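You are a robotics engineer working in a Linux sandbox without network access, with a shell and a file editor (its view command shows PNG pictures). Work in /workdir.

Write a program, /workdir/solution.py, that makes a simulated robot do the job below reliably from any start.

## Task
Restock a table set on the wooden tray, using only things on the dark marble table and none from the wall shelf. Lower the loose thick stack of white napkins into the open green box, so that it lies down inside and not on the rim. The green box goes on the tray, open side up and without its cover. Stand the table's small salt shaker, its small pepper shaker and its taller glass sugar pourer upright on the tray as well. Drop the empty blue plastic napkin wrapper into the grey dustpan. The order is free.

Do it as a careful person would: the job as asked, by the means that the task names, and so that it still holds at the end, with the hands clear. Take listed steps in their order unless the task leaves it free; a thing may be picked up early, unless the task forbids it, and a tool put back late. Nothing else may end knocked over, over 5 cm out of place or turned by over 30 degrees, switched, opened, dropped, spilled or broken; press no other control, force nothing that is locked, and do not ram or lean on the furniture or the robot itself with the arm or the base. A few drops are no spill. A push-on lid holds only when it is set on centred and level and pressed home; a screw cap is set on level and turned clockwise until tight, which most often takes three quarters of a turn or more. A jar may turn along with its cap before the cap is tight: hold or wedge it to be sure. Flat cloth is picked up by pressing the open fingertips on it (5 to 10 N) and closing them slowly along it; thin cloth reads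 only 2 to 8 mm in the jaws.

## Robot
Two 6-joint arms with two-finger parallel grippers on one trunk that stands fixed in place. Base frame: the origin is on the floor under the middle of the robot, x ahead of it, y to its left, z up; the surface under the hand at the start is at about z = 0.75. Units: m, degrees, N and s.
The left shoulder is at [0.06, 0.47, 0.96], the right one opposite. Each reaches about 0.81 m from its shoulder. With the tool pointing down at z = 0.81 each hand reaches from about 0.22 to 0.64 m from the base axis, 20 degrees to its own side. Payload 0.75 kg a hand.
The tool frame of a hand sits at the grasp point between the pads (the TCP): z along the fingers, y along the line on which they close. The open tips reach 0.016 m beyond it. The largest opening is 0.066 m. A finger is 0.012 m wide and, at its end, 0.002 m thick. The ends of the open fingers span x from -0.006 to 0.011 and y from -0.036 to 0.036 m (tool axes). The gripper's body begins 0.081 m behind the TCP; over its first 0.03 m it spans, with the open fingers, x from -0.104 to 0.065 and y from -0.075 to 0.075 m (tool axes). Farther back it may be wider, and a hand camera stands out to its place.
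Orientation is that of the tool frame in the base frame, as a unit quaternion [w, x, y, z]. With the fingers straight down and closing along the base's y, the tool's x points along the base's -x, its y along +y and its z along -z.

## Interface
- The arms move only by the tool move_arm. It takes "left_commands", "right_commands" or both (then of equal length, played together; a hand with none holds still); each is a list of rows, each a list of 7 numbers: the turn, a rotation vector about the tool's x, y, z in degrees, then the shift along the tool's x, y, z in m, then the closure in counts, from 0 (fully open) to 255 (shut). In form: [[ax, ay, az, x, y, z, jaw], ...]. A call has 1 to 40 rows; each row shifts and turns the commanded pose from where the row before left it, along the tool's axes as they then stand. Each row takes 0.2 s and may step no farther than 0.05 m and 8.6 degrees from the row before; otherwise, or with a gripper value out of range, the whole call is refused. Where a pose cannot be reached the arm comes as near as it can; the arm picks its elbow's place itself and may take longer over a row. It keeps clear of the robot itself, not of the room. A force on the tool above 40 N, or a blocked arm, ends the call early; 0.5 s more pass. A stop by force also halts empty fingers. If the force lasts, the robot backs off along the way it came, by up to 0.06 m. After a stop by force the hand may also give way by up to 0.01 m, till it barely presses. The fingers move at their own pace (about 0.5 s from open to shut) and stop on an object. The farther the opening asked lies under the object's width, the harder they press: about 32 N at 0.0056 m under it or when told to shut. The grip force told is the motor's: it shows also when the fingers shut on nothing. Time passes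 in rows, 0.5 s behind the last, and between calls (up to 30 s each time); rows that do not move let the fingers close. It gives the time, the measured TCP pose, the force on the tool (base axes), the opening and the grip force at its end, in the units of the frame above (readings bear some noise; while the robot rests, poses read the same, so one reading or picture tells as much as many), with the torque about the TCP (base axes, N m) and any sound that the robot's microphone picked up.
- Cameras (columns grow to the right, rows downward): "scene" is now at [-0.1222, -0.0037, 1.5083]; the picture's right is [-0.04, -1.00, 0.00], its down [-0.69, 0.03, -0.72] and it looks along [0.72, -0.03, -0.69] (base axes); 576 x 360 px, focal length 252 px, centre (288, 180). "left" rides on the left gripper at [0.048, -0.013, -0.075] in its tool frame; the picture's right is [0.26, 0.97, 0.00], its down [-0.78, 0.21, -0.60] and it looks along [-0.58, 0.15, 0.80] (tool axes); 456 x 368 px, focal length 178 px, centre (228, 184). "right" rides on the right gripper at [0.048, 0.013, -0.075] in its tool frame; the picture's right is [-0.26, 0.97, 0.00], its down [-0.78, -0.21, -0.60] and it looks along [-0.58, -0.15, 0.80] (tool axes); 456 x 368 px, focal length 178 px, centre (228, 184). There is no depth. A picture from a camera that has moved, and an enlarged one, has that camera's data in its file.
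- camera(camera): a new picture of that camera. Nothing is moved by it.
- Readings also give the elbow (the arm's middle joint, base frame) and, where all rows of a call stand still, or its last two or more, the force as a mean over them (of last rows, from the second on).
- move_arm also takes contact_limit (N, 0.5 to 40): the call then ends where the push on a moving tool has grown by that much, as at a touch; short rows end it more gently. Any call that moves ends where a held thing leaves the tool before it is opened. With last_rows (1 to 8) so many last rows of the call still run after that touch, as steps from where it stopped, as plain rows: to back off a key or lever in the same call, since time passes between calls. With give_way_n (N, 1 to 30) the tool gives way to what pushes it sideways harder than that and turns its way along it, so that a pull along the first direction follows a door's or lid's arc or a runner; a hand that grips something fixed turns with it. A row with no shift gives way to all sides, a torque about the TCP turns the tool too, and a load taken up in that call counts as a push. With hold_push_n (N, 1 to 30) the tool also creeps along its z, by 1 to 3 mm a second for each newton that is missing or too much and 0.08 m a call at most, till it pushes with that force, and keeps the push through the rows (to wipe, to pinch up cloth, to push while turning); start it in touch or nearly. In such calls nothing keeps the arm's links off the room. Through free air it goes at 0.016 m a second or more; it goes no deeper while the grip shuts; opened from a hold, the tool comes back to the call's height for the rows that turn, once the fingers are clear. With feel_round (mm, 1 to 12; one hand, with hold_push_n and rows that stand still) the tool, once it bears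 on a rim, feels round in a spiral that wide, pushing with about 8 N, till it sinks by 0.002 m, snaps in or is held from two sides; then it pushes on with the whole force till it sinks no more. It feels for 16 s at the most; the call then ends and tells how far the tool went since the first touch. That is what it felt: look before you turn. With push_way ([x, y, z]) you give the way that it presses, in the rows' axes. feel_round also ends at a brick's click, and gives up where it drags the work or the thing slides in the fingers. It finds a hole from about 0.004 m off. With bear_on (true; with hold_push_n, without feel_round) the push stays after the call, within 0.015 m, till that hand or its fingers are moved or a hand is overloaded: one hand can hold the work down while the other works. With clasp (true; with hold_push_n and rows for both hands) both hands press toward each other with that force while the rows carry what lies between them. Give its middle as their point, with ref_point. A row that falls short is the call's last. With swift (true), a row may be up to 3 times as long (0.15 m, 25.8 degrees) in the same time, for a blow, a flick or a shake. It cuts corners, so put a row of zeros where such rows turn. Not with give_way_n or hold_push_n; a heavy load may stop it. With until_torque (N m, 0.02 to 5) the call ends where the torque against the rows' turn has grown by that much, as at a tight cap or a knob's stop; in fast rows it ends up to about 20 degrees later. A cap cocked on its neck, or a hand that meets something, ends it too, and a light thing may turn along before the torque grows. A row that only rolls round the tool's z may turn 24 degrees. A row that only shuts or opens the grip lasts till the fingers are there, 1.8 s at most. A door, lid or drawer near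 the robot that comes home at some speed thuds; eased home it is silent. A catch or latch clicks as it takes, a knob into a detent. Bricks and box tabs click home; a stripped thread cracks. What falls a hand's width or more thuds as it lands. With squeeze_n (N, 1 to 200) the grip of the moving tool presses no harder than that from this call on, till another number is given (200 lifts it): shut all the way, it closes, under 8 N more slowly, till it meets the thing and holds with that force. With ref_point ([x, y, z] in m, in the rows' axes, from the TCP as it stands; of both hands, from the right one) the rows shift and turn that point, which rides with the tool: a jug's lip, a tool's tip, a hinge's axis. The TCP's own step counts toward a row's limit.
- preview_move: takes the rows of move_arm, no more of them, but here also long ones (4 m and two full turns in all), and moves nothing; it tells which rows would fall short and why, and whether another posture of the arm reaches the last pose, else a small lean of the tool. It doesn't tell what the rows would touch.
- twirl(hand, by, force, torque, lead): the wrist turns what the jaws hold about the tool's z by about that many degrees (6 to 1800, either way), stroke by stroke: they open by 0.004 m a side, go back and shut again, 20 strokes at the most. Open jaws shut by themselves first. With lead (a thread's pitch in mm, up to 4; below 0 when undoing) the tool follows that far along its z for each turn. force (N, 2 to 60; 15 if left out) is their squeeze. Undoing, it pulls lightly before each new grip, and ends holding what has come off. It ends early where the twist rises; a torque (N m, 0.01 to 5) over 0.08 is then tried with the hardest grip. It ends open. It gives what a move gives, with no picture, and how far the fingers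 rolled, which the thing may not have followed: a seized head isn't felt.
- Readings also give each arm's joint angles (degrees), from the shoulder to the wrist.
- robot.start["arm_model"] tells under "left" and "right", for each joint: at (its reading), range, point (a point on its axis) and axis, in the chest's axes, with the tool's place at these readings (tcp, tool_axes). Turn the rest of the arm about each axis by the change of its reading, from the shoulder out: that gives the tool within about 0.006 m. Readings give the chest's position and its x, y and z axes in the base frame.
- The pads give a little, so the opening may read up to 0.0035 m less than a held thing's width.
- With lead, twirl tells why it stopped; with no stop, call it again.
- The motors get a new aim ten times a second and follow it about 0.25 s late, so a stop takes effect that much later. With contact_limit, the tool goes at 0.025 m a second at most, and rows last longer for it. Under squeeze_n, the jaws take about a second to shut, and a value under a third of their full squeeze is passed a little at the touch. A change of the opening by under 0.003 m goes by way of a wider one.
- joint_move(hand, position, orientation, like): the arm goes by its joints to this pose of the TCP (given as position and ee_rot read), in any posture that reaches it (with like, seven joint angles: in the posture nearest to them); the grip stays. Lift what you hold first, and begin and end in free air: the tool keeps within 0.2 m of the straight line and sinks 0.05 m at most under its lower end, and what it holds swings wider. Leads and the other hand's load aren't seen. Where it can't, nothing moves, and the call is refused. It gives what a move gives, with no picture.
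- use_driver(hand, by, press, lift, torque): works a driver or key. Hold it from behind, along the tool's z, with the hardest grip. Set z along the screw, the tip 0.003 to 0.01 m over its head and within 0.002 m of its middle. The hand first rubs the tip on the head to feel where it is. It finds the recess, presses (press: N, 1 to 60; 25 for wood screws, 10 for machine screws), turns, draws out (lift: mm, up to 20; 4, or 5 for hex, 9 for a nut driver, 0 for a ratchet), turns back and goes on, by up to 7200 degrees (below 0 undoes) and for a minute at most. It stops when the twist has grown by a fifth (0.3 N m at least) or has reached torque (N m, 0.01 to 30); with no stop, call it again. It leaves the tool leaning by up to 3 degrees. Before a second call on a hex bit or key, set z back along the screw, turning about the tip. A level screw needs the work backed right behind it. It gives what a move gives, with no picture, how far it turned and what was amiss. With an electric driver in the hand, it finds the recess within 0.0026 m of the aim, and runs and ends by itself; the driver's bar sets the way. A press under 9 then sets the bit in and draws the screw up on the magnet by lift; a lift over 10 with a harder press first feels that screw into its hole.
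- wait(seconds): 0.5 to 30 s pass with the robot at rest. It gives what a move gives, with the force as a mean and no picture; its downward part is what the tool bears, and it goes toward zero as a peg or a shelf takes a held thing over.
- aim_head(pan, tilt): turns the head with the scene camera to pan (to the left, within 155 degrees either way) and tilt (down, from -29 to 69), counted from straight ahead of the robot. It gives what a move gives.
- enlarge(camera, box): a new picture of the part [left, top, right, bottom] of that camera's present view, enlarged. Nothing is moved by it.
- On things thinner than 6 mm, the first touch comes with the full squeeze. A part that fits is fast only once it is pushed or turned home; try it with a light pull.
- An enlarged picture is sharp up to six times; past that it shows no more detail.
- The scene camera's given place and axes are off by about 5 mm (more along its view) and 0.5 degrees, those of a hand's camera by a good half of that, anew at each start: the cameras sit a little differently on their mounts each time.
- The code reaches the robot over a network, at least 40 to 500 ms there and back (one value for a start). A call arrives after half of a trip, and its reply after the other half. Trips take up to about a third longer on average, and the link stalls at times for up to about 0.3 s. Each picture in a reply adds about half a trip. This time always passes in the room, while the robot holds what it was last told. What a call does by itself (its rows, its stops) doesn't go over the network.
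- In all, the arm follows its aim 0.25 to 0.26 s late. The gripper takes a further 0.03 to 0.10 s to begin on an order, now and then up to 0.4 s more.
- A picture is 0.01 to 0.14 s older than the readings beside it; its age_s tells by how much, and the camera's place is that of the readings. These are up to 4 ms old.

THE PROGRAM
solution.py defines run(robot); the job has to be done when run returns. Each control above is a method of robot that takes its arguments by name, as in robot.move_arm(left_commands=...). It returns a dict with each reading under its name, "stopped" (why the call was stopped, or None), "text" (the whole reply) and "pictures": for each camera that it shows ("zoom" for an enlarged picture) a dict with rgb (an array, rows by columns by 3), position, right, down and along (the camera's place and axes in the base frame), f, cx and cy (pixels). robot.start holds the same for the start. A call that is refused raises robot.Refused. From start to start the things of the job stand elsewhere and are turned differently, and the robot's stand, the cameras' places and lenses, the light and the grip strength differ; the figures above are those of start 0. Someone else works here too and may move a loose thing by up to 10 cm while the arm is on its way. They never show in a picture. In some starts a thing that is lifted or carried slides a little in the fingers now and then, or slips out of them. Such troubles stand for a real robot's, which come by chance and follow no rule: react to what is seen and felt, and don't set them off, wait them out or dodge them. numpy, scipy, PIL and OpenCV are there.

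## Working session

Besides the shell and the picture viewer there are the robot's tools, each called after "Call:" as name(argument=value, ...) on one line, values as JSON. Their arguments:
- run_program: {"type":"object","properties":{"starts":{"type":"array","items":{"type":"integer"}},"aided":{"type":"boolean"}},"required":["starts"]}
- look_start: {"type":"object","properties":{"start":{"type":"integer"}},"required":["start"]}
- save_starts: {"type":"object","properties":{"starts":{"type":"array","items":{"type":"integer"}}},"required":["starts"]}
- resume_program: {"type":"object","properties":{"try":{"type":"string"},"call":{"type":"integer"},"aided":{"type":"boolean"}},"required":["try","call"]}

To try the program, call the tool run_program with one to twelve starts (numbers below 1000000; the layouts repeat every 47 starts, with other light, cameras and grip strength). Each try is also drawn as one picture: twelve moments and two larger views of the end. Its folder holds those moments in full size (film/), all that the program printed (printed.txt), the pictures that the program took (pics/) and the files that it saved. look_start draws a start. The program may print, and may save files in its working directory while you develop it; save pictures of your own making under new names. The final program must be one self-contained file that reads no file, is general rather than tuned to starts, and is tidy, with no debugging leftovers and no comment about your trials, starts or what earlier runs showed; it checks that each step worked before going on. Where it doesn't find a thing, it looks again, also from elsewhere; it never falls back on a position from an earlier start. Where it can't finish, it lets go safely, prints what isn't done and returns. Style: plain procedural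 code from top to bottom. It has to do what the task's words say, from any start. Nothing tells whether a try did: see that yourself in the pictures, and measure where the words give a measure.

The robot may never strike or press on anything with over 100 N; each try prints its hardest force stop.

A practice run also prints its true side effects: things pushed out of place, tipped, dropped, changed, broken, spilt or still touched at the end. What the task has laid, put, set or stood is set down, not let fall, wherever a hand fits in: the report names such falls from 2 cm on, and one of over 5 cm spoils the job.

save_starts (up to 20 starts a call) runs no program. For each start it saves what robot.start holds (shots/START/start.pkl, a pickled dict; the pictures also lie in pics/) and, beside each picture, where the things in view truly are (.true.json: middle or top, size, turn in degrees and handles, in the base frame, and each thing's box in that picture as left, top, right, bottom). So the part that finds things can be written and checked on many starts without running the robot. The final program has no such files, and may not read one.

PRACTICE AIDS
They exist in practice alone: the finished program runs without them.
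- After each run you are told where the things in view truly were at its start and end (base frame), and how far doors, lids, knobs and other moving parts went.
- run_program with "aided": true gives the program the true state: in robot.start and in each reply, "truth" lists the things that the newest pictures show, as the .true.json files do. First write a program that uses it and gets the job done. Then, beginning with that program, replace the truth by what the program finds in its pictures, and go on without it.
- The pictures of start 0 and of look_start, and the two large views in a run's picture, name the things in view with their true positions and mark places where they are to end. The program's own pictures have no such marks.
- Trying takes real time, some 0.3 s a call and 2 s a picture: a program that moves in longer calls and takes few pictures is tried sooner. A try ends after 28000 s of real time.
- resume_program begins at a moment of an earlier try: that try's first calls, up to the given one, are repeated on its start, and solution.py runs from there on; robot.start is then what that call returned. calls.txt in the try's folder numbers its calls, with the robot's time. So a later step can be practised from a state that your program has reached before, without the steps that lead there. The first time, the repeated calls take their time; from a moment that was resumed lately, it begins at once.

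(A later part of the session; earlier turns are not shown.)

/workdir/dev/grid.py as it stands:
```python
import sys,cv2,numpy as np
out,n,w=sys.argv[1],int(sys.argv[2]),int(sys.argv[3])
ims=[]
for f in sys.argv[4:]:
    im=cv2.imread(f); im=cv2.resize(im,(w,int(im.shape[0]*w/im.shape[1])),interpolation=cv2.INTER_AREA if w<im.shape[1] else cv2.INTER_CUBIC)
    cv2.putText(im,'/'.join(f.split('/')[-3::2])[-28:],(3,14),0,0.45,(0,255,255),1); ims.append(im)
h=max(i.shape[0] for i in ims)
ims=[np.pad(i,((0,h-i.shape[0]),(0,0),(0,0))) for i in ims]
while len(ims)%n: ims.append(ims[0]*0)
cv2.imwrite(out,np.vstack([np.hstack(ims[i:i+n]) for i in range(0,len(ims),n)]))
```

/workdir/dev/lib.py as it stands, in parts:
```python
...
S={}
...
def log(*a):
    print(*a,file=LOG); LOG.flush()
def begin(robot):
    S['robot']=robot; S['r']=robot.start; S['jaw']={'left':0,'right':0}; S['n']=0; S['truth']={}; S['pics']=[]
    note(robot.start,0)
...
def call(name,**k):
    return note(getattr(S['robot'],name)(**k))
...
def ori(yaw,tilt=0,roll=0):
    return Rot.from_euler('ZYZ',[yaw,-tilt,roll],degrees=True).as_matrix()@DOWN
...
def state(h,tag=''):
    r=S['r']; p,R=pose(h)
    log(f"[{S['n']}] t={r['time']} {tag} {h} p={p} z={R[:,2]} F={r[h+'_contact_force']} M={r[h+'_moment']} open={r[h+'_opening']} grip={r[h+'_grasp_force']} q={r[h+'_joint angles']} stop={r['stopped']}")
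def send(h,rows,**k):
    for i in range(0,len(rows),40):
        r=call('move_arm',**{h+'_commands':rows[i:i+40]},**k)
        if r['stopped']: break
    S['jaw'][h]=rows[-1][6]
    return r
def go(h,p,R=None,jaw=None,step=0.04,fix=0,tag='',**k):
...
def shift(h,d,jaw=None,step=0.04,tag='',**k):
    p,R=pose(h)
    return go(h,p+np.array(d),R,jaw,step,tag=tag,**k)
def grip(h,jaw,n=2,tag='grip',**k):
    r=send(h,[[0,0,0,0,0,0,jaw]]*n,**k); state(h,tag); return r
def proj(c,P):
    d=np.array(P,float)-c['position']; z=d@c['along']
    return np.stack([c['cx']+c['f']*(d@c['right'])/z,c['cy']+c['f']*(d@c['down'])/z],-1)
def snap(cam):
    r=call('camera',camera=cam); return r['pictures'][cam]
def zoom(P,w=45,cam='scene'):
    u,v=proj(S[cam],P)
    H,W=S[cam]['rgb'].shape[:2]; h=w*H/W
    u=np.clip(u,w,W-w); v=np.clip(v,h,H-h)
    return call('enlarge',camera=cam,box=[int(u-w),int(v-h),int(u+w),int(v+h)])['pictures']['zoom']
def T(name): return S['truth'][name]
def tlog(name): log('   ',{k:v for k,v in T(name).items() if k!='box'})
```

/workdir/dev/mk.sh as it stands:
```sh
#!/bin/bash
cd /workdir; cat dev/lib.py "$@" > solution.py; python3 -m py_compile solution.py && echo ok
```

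View /workdir/dev/g.png

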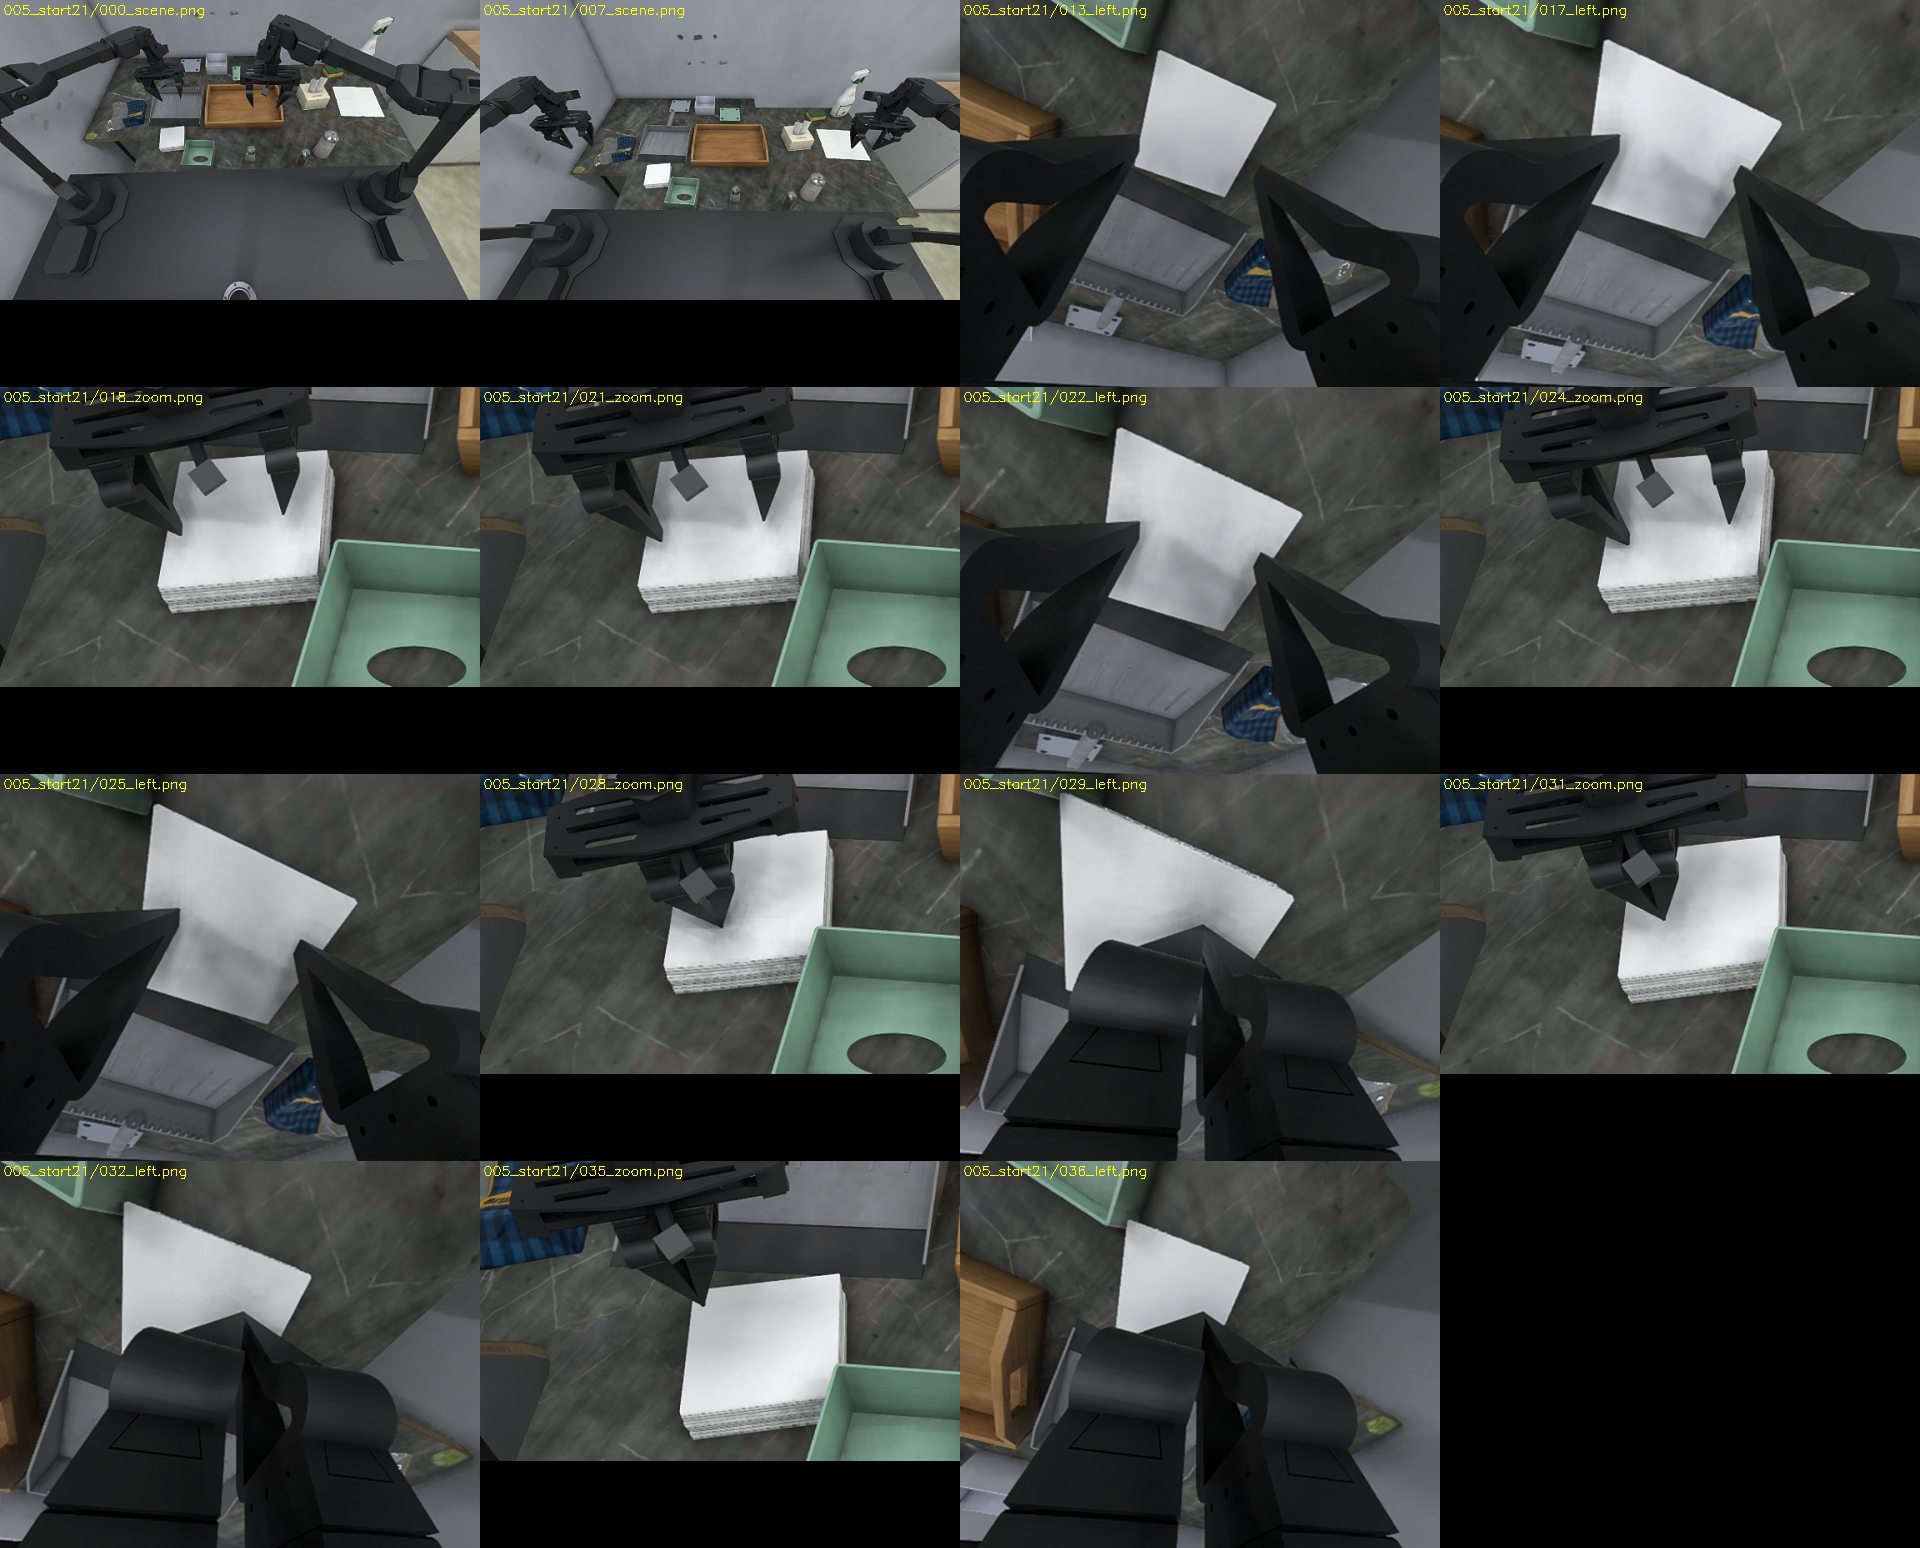

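```bash
cd /workdir; cat > dev/exp2.py <<'E'
def look(c,w=28):
    zoom(c,w); snap('left'); tlog('napkin stack')
def run(robot):
    begin(robot)
    call('aim_head',pan=0,tilt=48)
    go('right',[0.3,-0.45,1.05],ori(0))
    go('left',[0.3,0.45,1.05],ori(0))
    S['scene']=snap('scene')
    c=np.array(T('napkin stack')['centre']); tlog('napkin stack')
    R=ori(6.5)
    go('left',[c[0]+0.005,c[1]-0.014,0.88],R,fix=1)
    go('left',[c[0]+0.005,c[1]-0.014,0.81],R,fix=1)
    r=grip('left',0,15,hold_push_n=12,tag='push12'); look(c)
    r=grip('left',0,15,hold_push_n=25,tag='push25'); look(c)
    r=send('left',[[0,0,0,0,0,0,int(j)] for j in np.linspace(15,120,8)],hold_push_n=25); state('left','half')
    look(c)
    r=send('left',[[0,0,0,0,0,0,int(j)] for j in np.linspace(135,255,8)],hold_push_n=25); state('left','closed')
    look(c)
    shift('left',[0,0,0.06],step=0.01,tag='lift')
    look(c+[0,0,0.02])
    shift('left',[0,0,0.04],step=0.01,tag='lift')
    look(c+[0,0,0.05])
E
dev/mk.sh dev/exp2.py
cat > dev/show.sh <<'E'
#!/bin/bash
# show.sh [npics] [cols] [width] : newest run's log and last pictures
cd /workdir; d=${RUN:-$(ls -d runs/* | tail -1)}; echo $d
grep -v "^right_\|^chest\|^head\|^left_\|^time" $d/log.txt | tail -${LINES_:-40} | cut -c1-${CUT:-250}
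python3 dev/grid.py dev/g.png ${2:-4} ${3:-420} $(ls $d/pics/*.png | tail -${1:-12})
E
chmod +x dev/show.sh
```

```text
ok
```

Call:
run_program(starts=[21], aided=true)

```text
start 21: the program ran to its end; ended at 36 s after 26 calls; force stops 0; side effects: none; picture: runs/006_start21/film.png
truly, at the start (base frame, m): napkin stack middle [0.37, 0.28, 0.767]; spare napkin box top [0.272, 0.153, 0.753], turned 86.0 degrees; spare napkin box middle [0.272, 0.153, 0.78], turned 86.0 degrees; tray top [0.56, -0.04, 0.759], turned -90.0 degrees; salt shaker middle [0.266, -0.059, 0.794], turned 67.0 degrees; pepper shaker middle [0.244, -0.27, 0.794], turned -15.0 degrees; sugar pourer middle [0.286, -0.365, 0.817], turned 122.0 degrees; napkin wrapper middle [0.533, 0.521, 0.763]; dustpan top [0.589, 0.287, 0.755], turned 177.0 degrees; dustpan middle [0.627, 0.285, 0.782], turned 177.0 degrees; wooden tray middle [0.56, -0.04, 0.781], turned -90.0 degrees
truly, at the end (base frame, m): napkin stack middle [0.377, 0.265, 0.767]; spare napkin box top [0.272, 0.153, 0.753], turned 86.0 degrees; spare napkin box middle [0.272, 0.153, 0.78], turned 86.0 degrees; tray top [0.56, -0.04, 0.759], turned -90.0 degrees; salt shaker middle [0.266, -0.059, 0.794], turned 67.0 degrees; pepper shaker middle [0.244, -0.27, 0.794], turned -15.0 degrees; sugar pourer middle [0.286, -0.365, 0.817], turned 122.0 degrees; napkin wrapper middle [0.533, 0.521, 0.763]; dustpan middle [0.627, 0.285, 0.782], turned 177.0 degrees; standing paper napkin middle [0.599, -0.39, 0.84], its own corners [[0.598, -0.358, 0.79], [0.603, -0.422, 0.79], [0.605, -0.432, 0.888], [0.592, -0.348, 0.888]], 8% lying open; wooden tray middle [0.56, -0.04, 0.781], turned -90.0 degrees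; full napkin box middle [0.6, -0.39, 0.785], turned -82.0 degrees; full napkin box base middle [0.6, -0.39, 0.757], turned -82.0 degrees
```

```bash
cd /workdir; LINES_=12 dev/show.sh 12 4 420
```

```text
runs/006_start21
[9] t=16.3 push12 left p=[0.3755 0.2645 0.7956] z=[ 0.0082 -0.0035 -1.    ] F=[-0.4, -0.3, 17.6] M=[0.51, 0.16, 0.07] open=0.0662 grip=0.0 q=[33.2, 22.5, 0.0, 114.4, -0.2, 42.6, 39.8] stop=None
    {'name': 'napkin stack', 'centre': [0.37, 0.28, 0.767], 'corners': [[0.427, 0.234, 0.783], [0.415, 0.336, 0.752], [0.314, 0.325, 0.753], [0.325, 0.222, 0.784]], 'top_z': 0.785}
[12] t=21.2 push25 left p=[0.3767 0.2638 0.7945] z=[ 0.0164 -0.0071 -0.9998] F=[-3.6, 0.6, 31.1] M=[1.01, 0.69, 0.09] open=0.0662 grip=0.0 q=[33.2, 22.6, 0.0, 114.5, -0.2, 41.8, 40.0] stop=None
    {'name': 'napkin stack', 'centre': [0.371, 0.279, 0.767], 'corners': [[0.428, 0.234, 0.782], [0.415, 0.336, 0.752], [0.314, 0.324, 0.754], [0.326, 0.221, 0.784]], 'top_z': 0.786}
[15] t=25.4 half left p=[0.3782 0.2671 0.7945] z=[ 0.0163 -0.0051 -0.9999] F=[-8.6, 7.5, 29.7] M=[0.3, 0.12, 0.03] open=0.0358 grip=11.0 q=[32.6, 22.6, 0.0, 114.6, -0.3, 42.0, 39.5] stop=None
    {'name': 'napkin stack', 'centre': [0.373, 0.276, 0.767], 'corners': [[0.429, 0.23, 0.783], [0.418, 0.333, 0.754], [0.317, 0.322, 0.757], [0.328, 0.218, 0.785]], 'top_z': 0.788}
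[18] t=28.9 closed left p=[0.3814 0.2674 0.7958] z=[ 0.0285 -0.0084 -0.9996] F=[-2.1, 2.3, 6.6] M=[-0.18, -0.17, 0.09] open=0.0131 grip=0.0 q=[32.5, 22.4, 0.0, 114.6, -0.7, 41.4, 39.2] stop=stopped in row 5 (left hand): the held thing left the tool; 
    {'name': 'napkin stack', 'centre': [0.379, 0.266, 0.767], 'corners': [[0.433, 0.217, 0.782], [0.427, 0.32, 0.752], [0.325, 0.314, 0.754], [0.33, 0.21, 0.784]], 'top_z': 0.785}
[21] t=31.9 lift err=[ -5.1   3.2 -11.4] rot=[0.9528 1.4308 0.122 ] left p=[0.3763 0.2706 0.8444] z=[ 0.0035  0.0082 -1.    ] F=[-2.7, 2.0, -8.8] M=[-0.12, -0.33, -0.03] open=0.0003 grip=25.8 q=[32.5, 16.0, 0.0, 112.7, -0.6, 51.4, 39.2] stop=None
    {'name': 'napkin stack', 'centre': [0.377, 0.265, 0.767], 'corners': [[0.432, 0.217, 0.783], [0.424, 0.319, 0.772], [0.322, 0.312, 0.763], [0.328, 0.209, 0.784]], 'top_z': 0.784}
[24] t=34.8 lift err=[-0.2  0.  -0.1] rot=[ 0.0064 -0.1145 -0.0005] left p=[0.3761 0.2706 0.8843] z=[ 0.0055  0.0083 -0.9999] F=[-2.4, 0.7, -10.0] M=[-0.16, -0.31, -0.02] open=0.0003 grip=26.0 q=[32.5, 11.7, 0.0, 110.1, -0.6, 58.4, 39.2] stop=None
    {'name': 'napkin stack', 'centre': [0.377, 0.265, 0.767], 'corners': [[0.432, 0.217, 0.783], [0.424, 0.319, 0.772], [0.322, 0.312, 0.763], [0.328, 0.209, 0.784]], 'top_z': 0.784}
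```

View /workdir/dev/g.png

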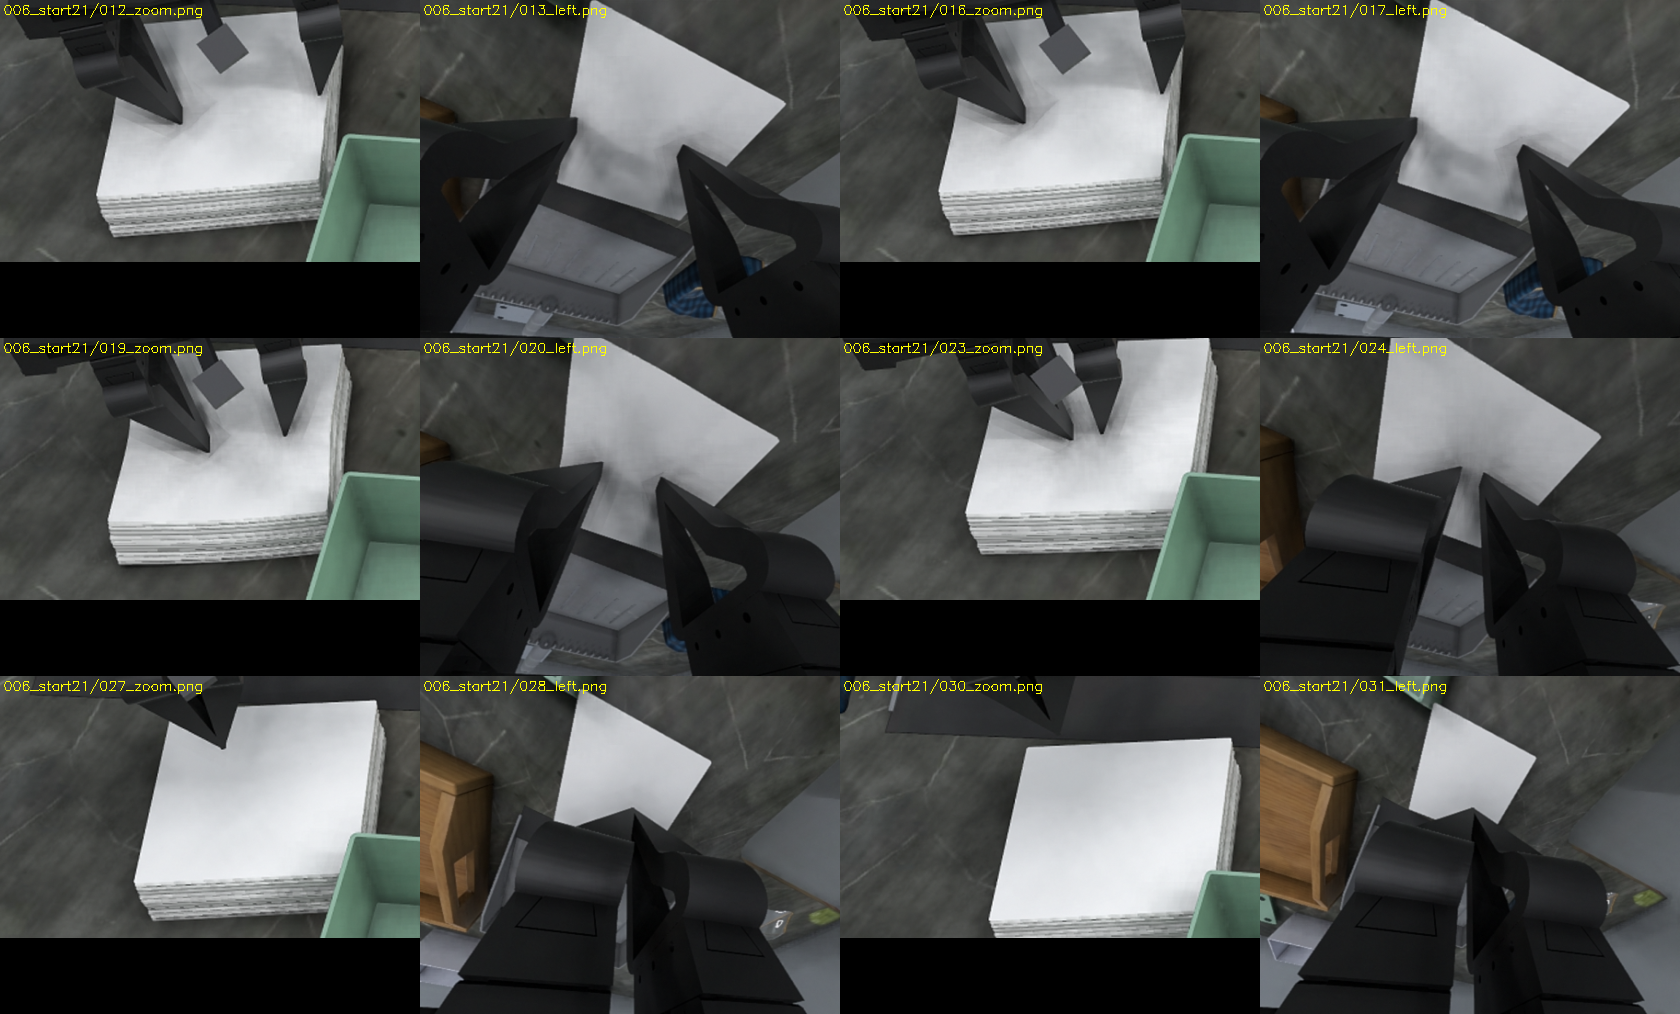

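```bash
cd /workdir
cat > dev/exp3.py <<'E'
def run(robot):
    begin(robot)
    call('aim_head',pan=0,tilt=50)
    go('right',[0.22,-0.49,1.06],ori(0))
    go('left',[0.22,0.49,1.06],ori(0))
    c=S['scene']=snap('scene')
    out={'start':robot.start,'scene':c,'tiles':[],'views':[]}
    uv=proj(c,[[x,y,0.75] for x in(0.2,0.9) for y in(-0.6,0.66)])
    l,t=np.maximum(uv.min(0),0); r,b=np.minimum(uv.max(0),[576,360])
    w=int((r-l)/3/8+1)*8; h=w*5//8
    for j in range(2):
        for i in range(3):
            u=min(int(l)+i*w,576-w); v=int(b)-(j+1)*h
            out['tiles'].append(call('enlarge',camera='scene',box=[u,v,u+w,v+h])['pictures']['zoom'])
    out['truth']=dict(S['truth'])
    for hand,s in(('left',1),('right',-1)):
        for p,o in [([0.33,0.40,0.98],(0,0,0)),([0.45,0.45,0.96],(0,0,0)),([0.35,0.25,0.96],(-30,0,0)),([0.35,0.25,0.96],(-30,0,70)),([0.3,0.05,0.96],(-50,0,0)),([0.3,0.05,0.96],(-50,0,-70)),([0.45,0.15,0.97],(-40,25,0)),([0.55,0.1,0.97],(-40,35,0)),([0.3,0.3,0.96],(0,-20,0))]:
            go(hand,[p[0],s*p[1],p[2]],ori(s*o[0],o[1],s*o[2]))
            out['views'].append((hand,{k:v for k,v in S['r'].items() if k not in('truth','text')},snap(hand)))
        go(hand,[0.22,s*0.49,1.06],ori(0))
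    out['truth2']=dict(S['truth'])
    pickle.dump(out,open('data.pkl','wb'))
E
dev/mk.sh dev/exp3.py
```

```text
ok
```

Call:
run_program(starts=[21,6,8], aided=true)

```text
start 21: the program ran to its end; ended at 69 s after 48 calls; force stops 0; side effects: none; picture: runs/007_start21/film.png
truly, at the start (base frame, m): napkin stack middle [0.37, 0.28, 0.767]; spare napkin box top [0.272, 0.153, 0.753], turned 86.0 degrees; spare napkin box middle [0.272, 0.153, 0.78], turned 86.0 degrees; tray top [0.56, -0.04, 0.759], turned -90.0 degrees; salt shaker middle [0.266, -0.059, 0.794], turned 67.0 degrees; pepper shaker middle [0.244, -0.27, 0.794], turned -15.0 degrees; sugar pourer middle [0.286, -0.365, 0.817], turned 122.0 degrees; napkin wrapper middle [0.533, 0.521, 0.763]; dustpan top [0.589, 0.287, 0.755], turned 177.0 degrees; dustpan middle [0.627, 0.285, 0.782], turned 177.0 degrees; wooden tray middle [0.56, -0.04, 0.781], turned -90.0 degrees
truly, at the end (base frame, m): napkin stack middle [0.37, 0.28, 0.767]; spare napkin box top [0.272, 0.153, 0.753], turned 86.0 degrees; spare napkin box middle [0.272, 0.153, 0.78], turned 86.0 degrees; tray top [0.56, -0.04, 0.759], turned -90.0 degrees; salt shaker middle [0.266, -0.059, 0.794], turned 67.0 degrees; pepper shaker middle [0.244, -0.27, 0.794], turned -15.0 degrees; sugar pourer middle [0.286, -0.365, 0.817], turned 122.0 degrees; napkin wrapper middle [0.533, 0.521, 0.763]; dustpan top [0.589, 0.287, 0.755], turned 177.0 degrees

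start 6: the program ran to its end; ended at 59 s after 48 calls; force stops 0; side effects: none; picture: runs/007_start6/film.png
truly, at the start (base frame, m): napkin stack middle [0.32, 0.23, 0.767]; spare napkin box top [0.249, 0.017, 0.753], turned -90.0 degrees; spare napkin box middle [0.249, 0.017, 0.78], turned -90.0 degrees; tray top [0.547, -0.142, 0.759], turned 86.0 degrees; salt shaker middle [0.302, -0.149, 0.794], turned 154.0 degrees; pepper shaker middle [0.225, -0.347, 0.794], turned 56.0 degrees; sugar pourer middle [0.365, -0.461, 0.817], turned 162.0 degrees; napkin wrapper middle [0.483, 0.471, 0.763]; dustpan top [0.55, 0.24, 0.755], turned 0.0 degrees; wooden tray middle [0.547, -0.142, 0.781], turned 86.0 degrees; dustpan middle [0.512, 0.24, 0.782], turned 0.0 degrees; standing paper napkin middle [0.549, -0.44, 0.84], its own corners [[0.548, -0.408, 0.79], [0.553, -0.472, 0.79], [0.555, -0.482, 0.888], [0.542, -0.398, 0.888]], 8% lying open; full napkin box middle [0.55, -0.44, 0.785], turned -82.0 degrees
truly, at the end (base frame, m): napkin stack middle [0.32, 0.23, 0.767]; spare napkin box top [0.249, 0.017, 0.753], turned -90.0 degrees; spare napkin box middle [0.249, 0.017, 0.78], turned -90.0 degrees; tray top [0.547, -0.142, 0.759], turned 86.0 degrees; salt shaker middle [0.302, -0.149, 0.794], turned 154.0 degrees; pepper shaker middle [0.225, -0.347, 0.794], turned 56.0 degrees; sugar pourer middle [0.365, -0.461, 0.817], turned 162.0 degrees; napkin wrapper middle [0.483, 0.471, 0.763]; dustpan top [0.55, 0.24, 0.755], turned 0.0 degrees; standing paper napkin middle [0.549, -0.44, 0.84], its own corners [[0.548, -0.408, 0.79], [0.553, -0.472, 0.79], [0.555, -0.482, 0.888], [0.542, -0.398, 0.888]], 8% lying open; full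 napkin box middle [0.55, -0.44, 0.785], turned -82.0 degrees

start 8: the program ran to its end; ended at 68 s after 48 calls; force stops 0; side effects: none; picture: runs/007_start8/film.png
truly, at the start (base frame, m): napkin stack middle [0.42, 0.23, 0.767]; spare napkin box top [0.355, 0.096, 0.753], turned 15.0 degrees; spare napkin box middle [0.355, 0.096, 0.78], turned 15.0 degrees; tray top [0.61, -0.09, 0.759], turned -90.0 degrees; salt shaker middle [0.376, -0.074, 0.794], turned -80.0 degrees; pepper shaker middle [0.332, -0.179, 0.794], turned 154.0 degrees; sugar pourer middle [0.327, -0.374, 0.817], turned 147.0 degrees; napkin wrapper middle [0.583, 0.471, 0.763]; dustpan top [0.65, 0.24, 0.755], turned 0.0 degrees; wooden tray middle [0.61, -0.09, 0.781], turned -90.0 degrees
truly, at the end (base frame, m): napkin stack middle [0.42, 0.23, 0.767]; spare napkin box top [0.355, 0.096, 0.753], turned 15.0 degrees; spare napkin box middle [0.355, 0.096, 0.78], turned 15.0 degrees; tray top [0.61, -0.09, 0.759], turned -90.0 degrees; salt shaker middle [0.376, -0.074, 0.794], turned -80.0 degrees; pepper shaker middle [0.332, -0.179, 0.794], turned 154.0 degrees; sugar pourer middle [0.327, -0.374, 0.817], turned 147.0 degrees; napkin wrapper middle [0.583, 0.471, 0.763]; dustpan top [0.65, 0.24, 0.755], turned 0.0 degrees
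```

```bash
cd /workdir; LINES_=6 dev/show.sh 24 6 320
```

```text
runs/007_start8
[38] t=52.5  err=[ 2.8 -1.2 13.1] rot=[ 0.9758 -1.8214 -0.8179] right p=[ 0.3028 -0.0512  0.9731] z=[ 0.0319  0.0168 -0.9993] F=[-10.8, -19.5, -6.5] M=[0.33, -0.23, 0.0] open=0.0662 grip=0.0 q=[60.3, 24.9, 0.0, 71.7, -1.1, 81.8, 11.3] stop=None
[40] t=56.0  err=[-0.6  1.5  1.8] rot=[-0.1146 -0.1984  0.155 ] right p=[ 0.2994 -0.0485  0.9618] z=[ 0.0035 -0.002  -1.    ] F=[-8.7, -15.2, -3.0] M=[0.26, -0.06, 0.0] open=0.0662 grip=0.1 q=[60.5, 26.6, 0.0, 71.1, -0.3, 82.3, -59.7] stop=None
[42] t=59.7  err=[ -1.6   4.9 -16.7] rot=[-1.2105  2.0033  1.0593] right p=[ 0.4484 -0.1451  0.9533] z=[ 0.2869  0.258  -0.9226] F=[15.3, 13.6, 1.7] M=[-0.2, 0.39, -0.01] open=0.0662 grip=0.1 q=[39.5, 16.8, 0.0, 91.1, 1.3, 49.4, -2.1] stop=None
[44] t=61.5  err=[-2.5 -8.3 17.7] rot=[ 0.653  -0.9029 -0.5619] right p=[ 0.5475 -0.1083  0.9877] z=[ 0.4558  0.3736 -0.8079] F=[-16.9, -12.1, -3.8] M=[-0.34, 0.34, 0.02] open=0.0662 grip=0.0 q=[35.9, 28.0, 0.0, 71.3, 3.0, 44.7, -5.1] stop=None
[46] t=64.8  err=[  6.6   7.8 -11.8] rot=[ 0.5109 -0.5481  0.2589] right p=[ 0.3066 -0.2922  0.9482] z=[-0.333   0.0069 -0.9429] F=[13.1, 9.0, -2.0] M=[0.11, -0.43, -0.01] open=0.0662 grip=0.1 q=[29.4, 4.6, 0.0, 108.5, 9.8, 84.0, 26.6] stop=None
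[48] t=67.5  err=[-3.1  0.3 -1.4] rot=[ 0.8021  0.6875 -0.1146] right p=[ 0.2169 -0.4897  1.0586] z=[-0.012   0.014  -0.9998] F=[1.2, 0.6, -9.3] M=[0.08, -0.47, -0.01] open=0.0662 grip=0.1 q=[-8.1, -38.0, 0.0, 123.2, 0.7, 95.7, -8.0] stop=None
```

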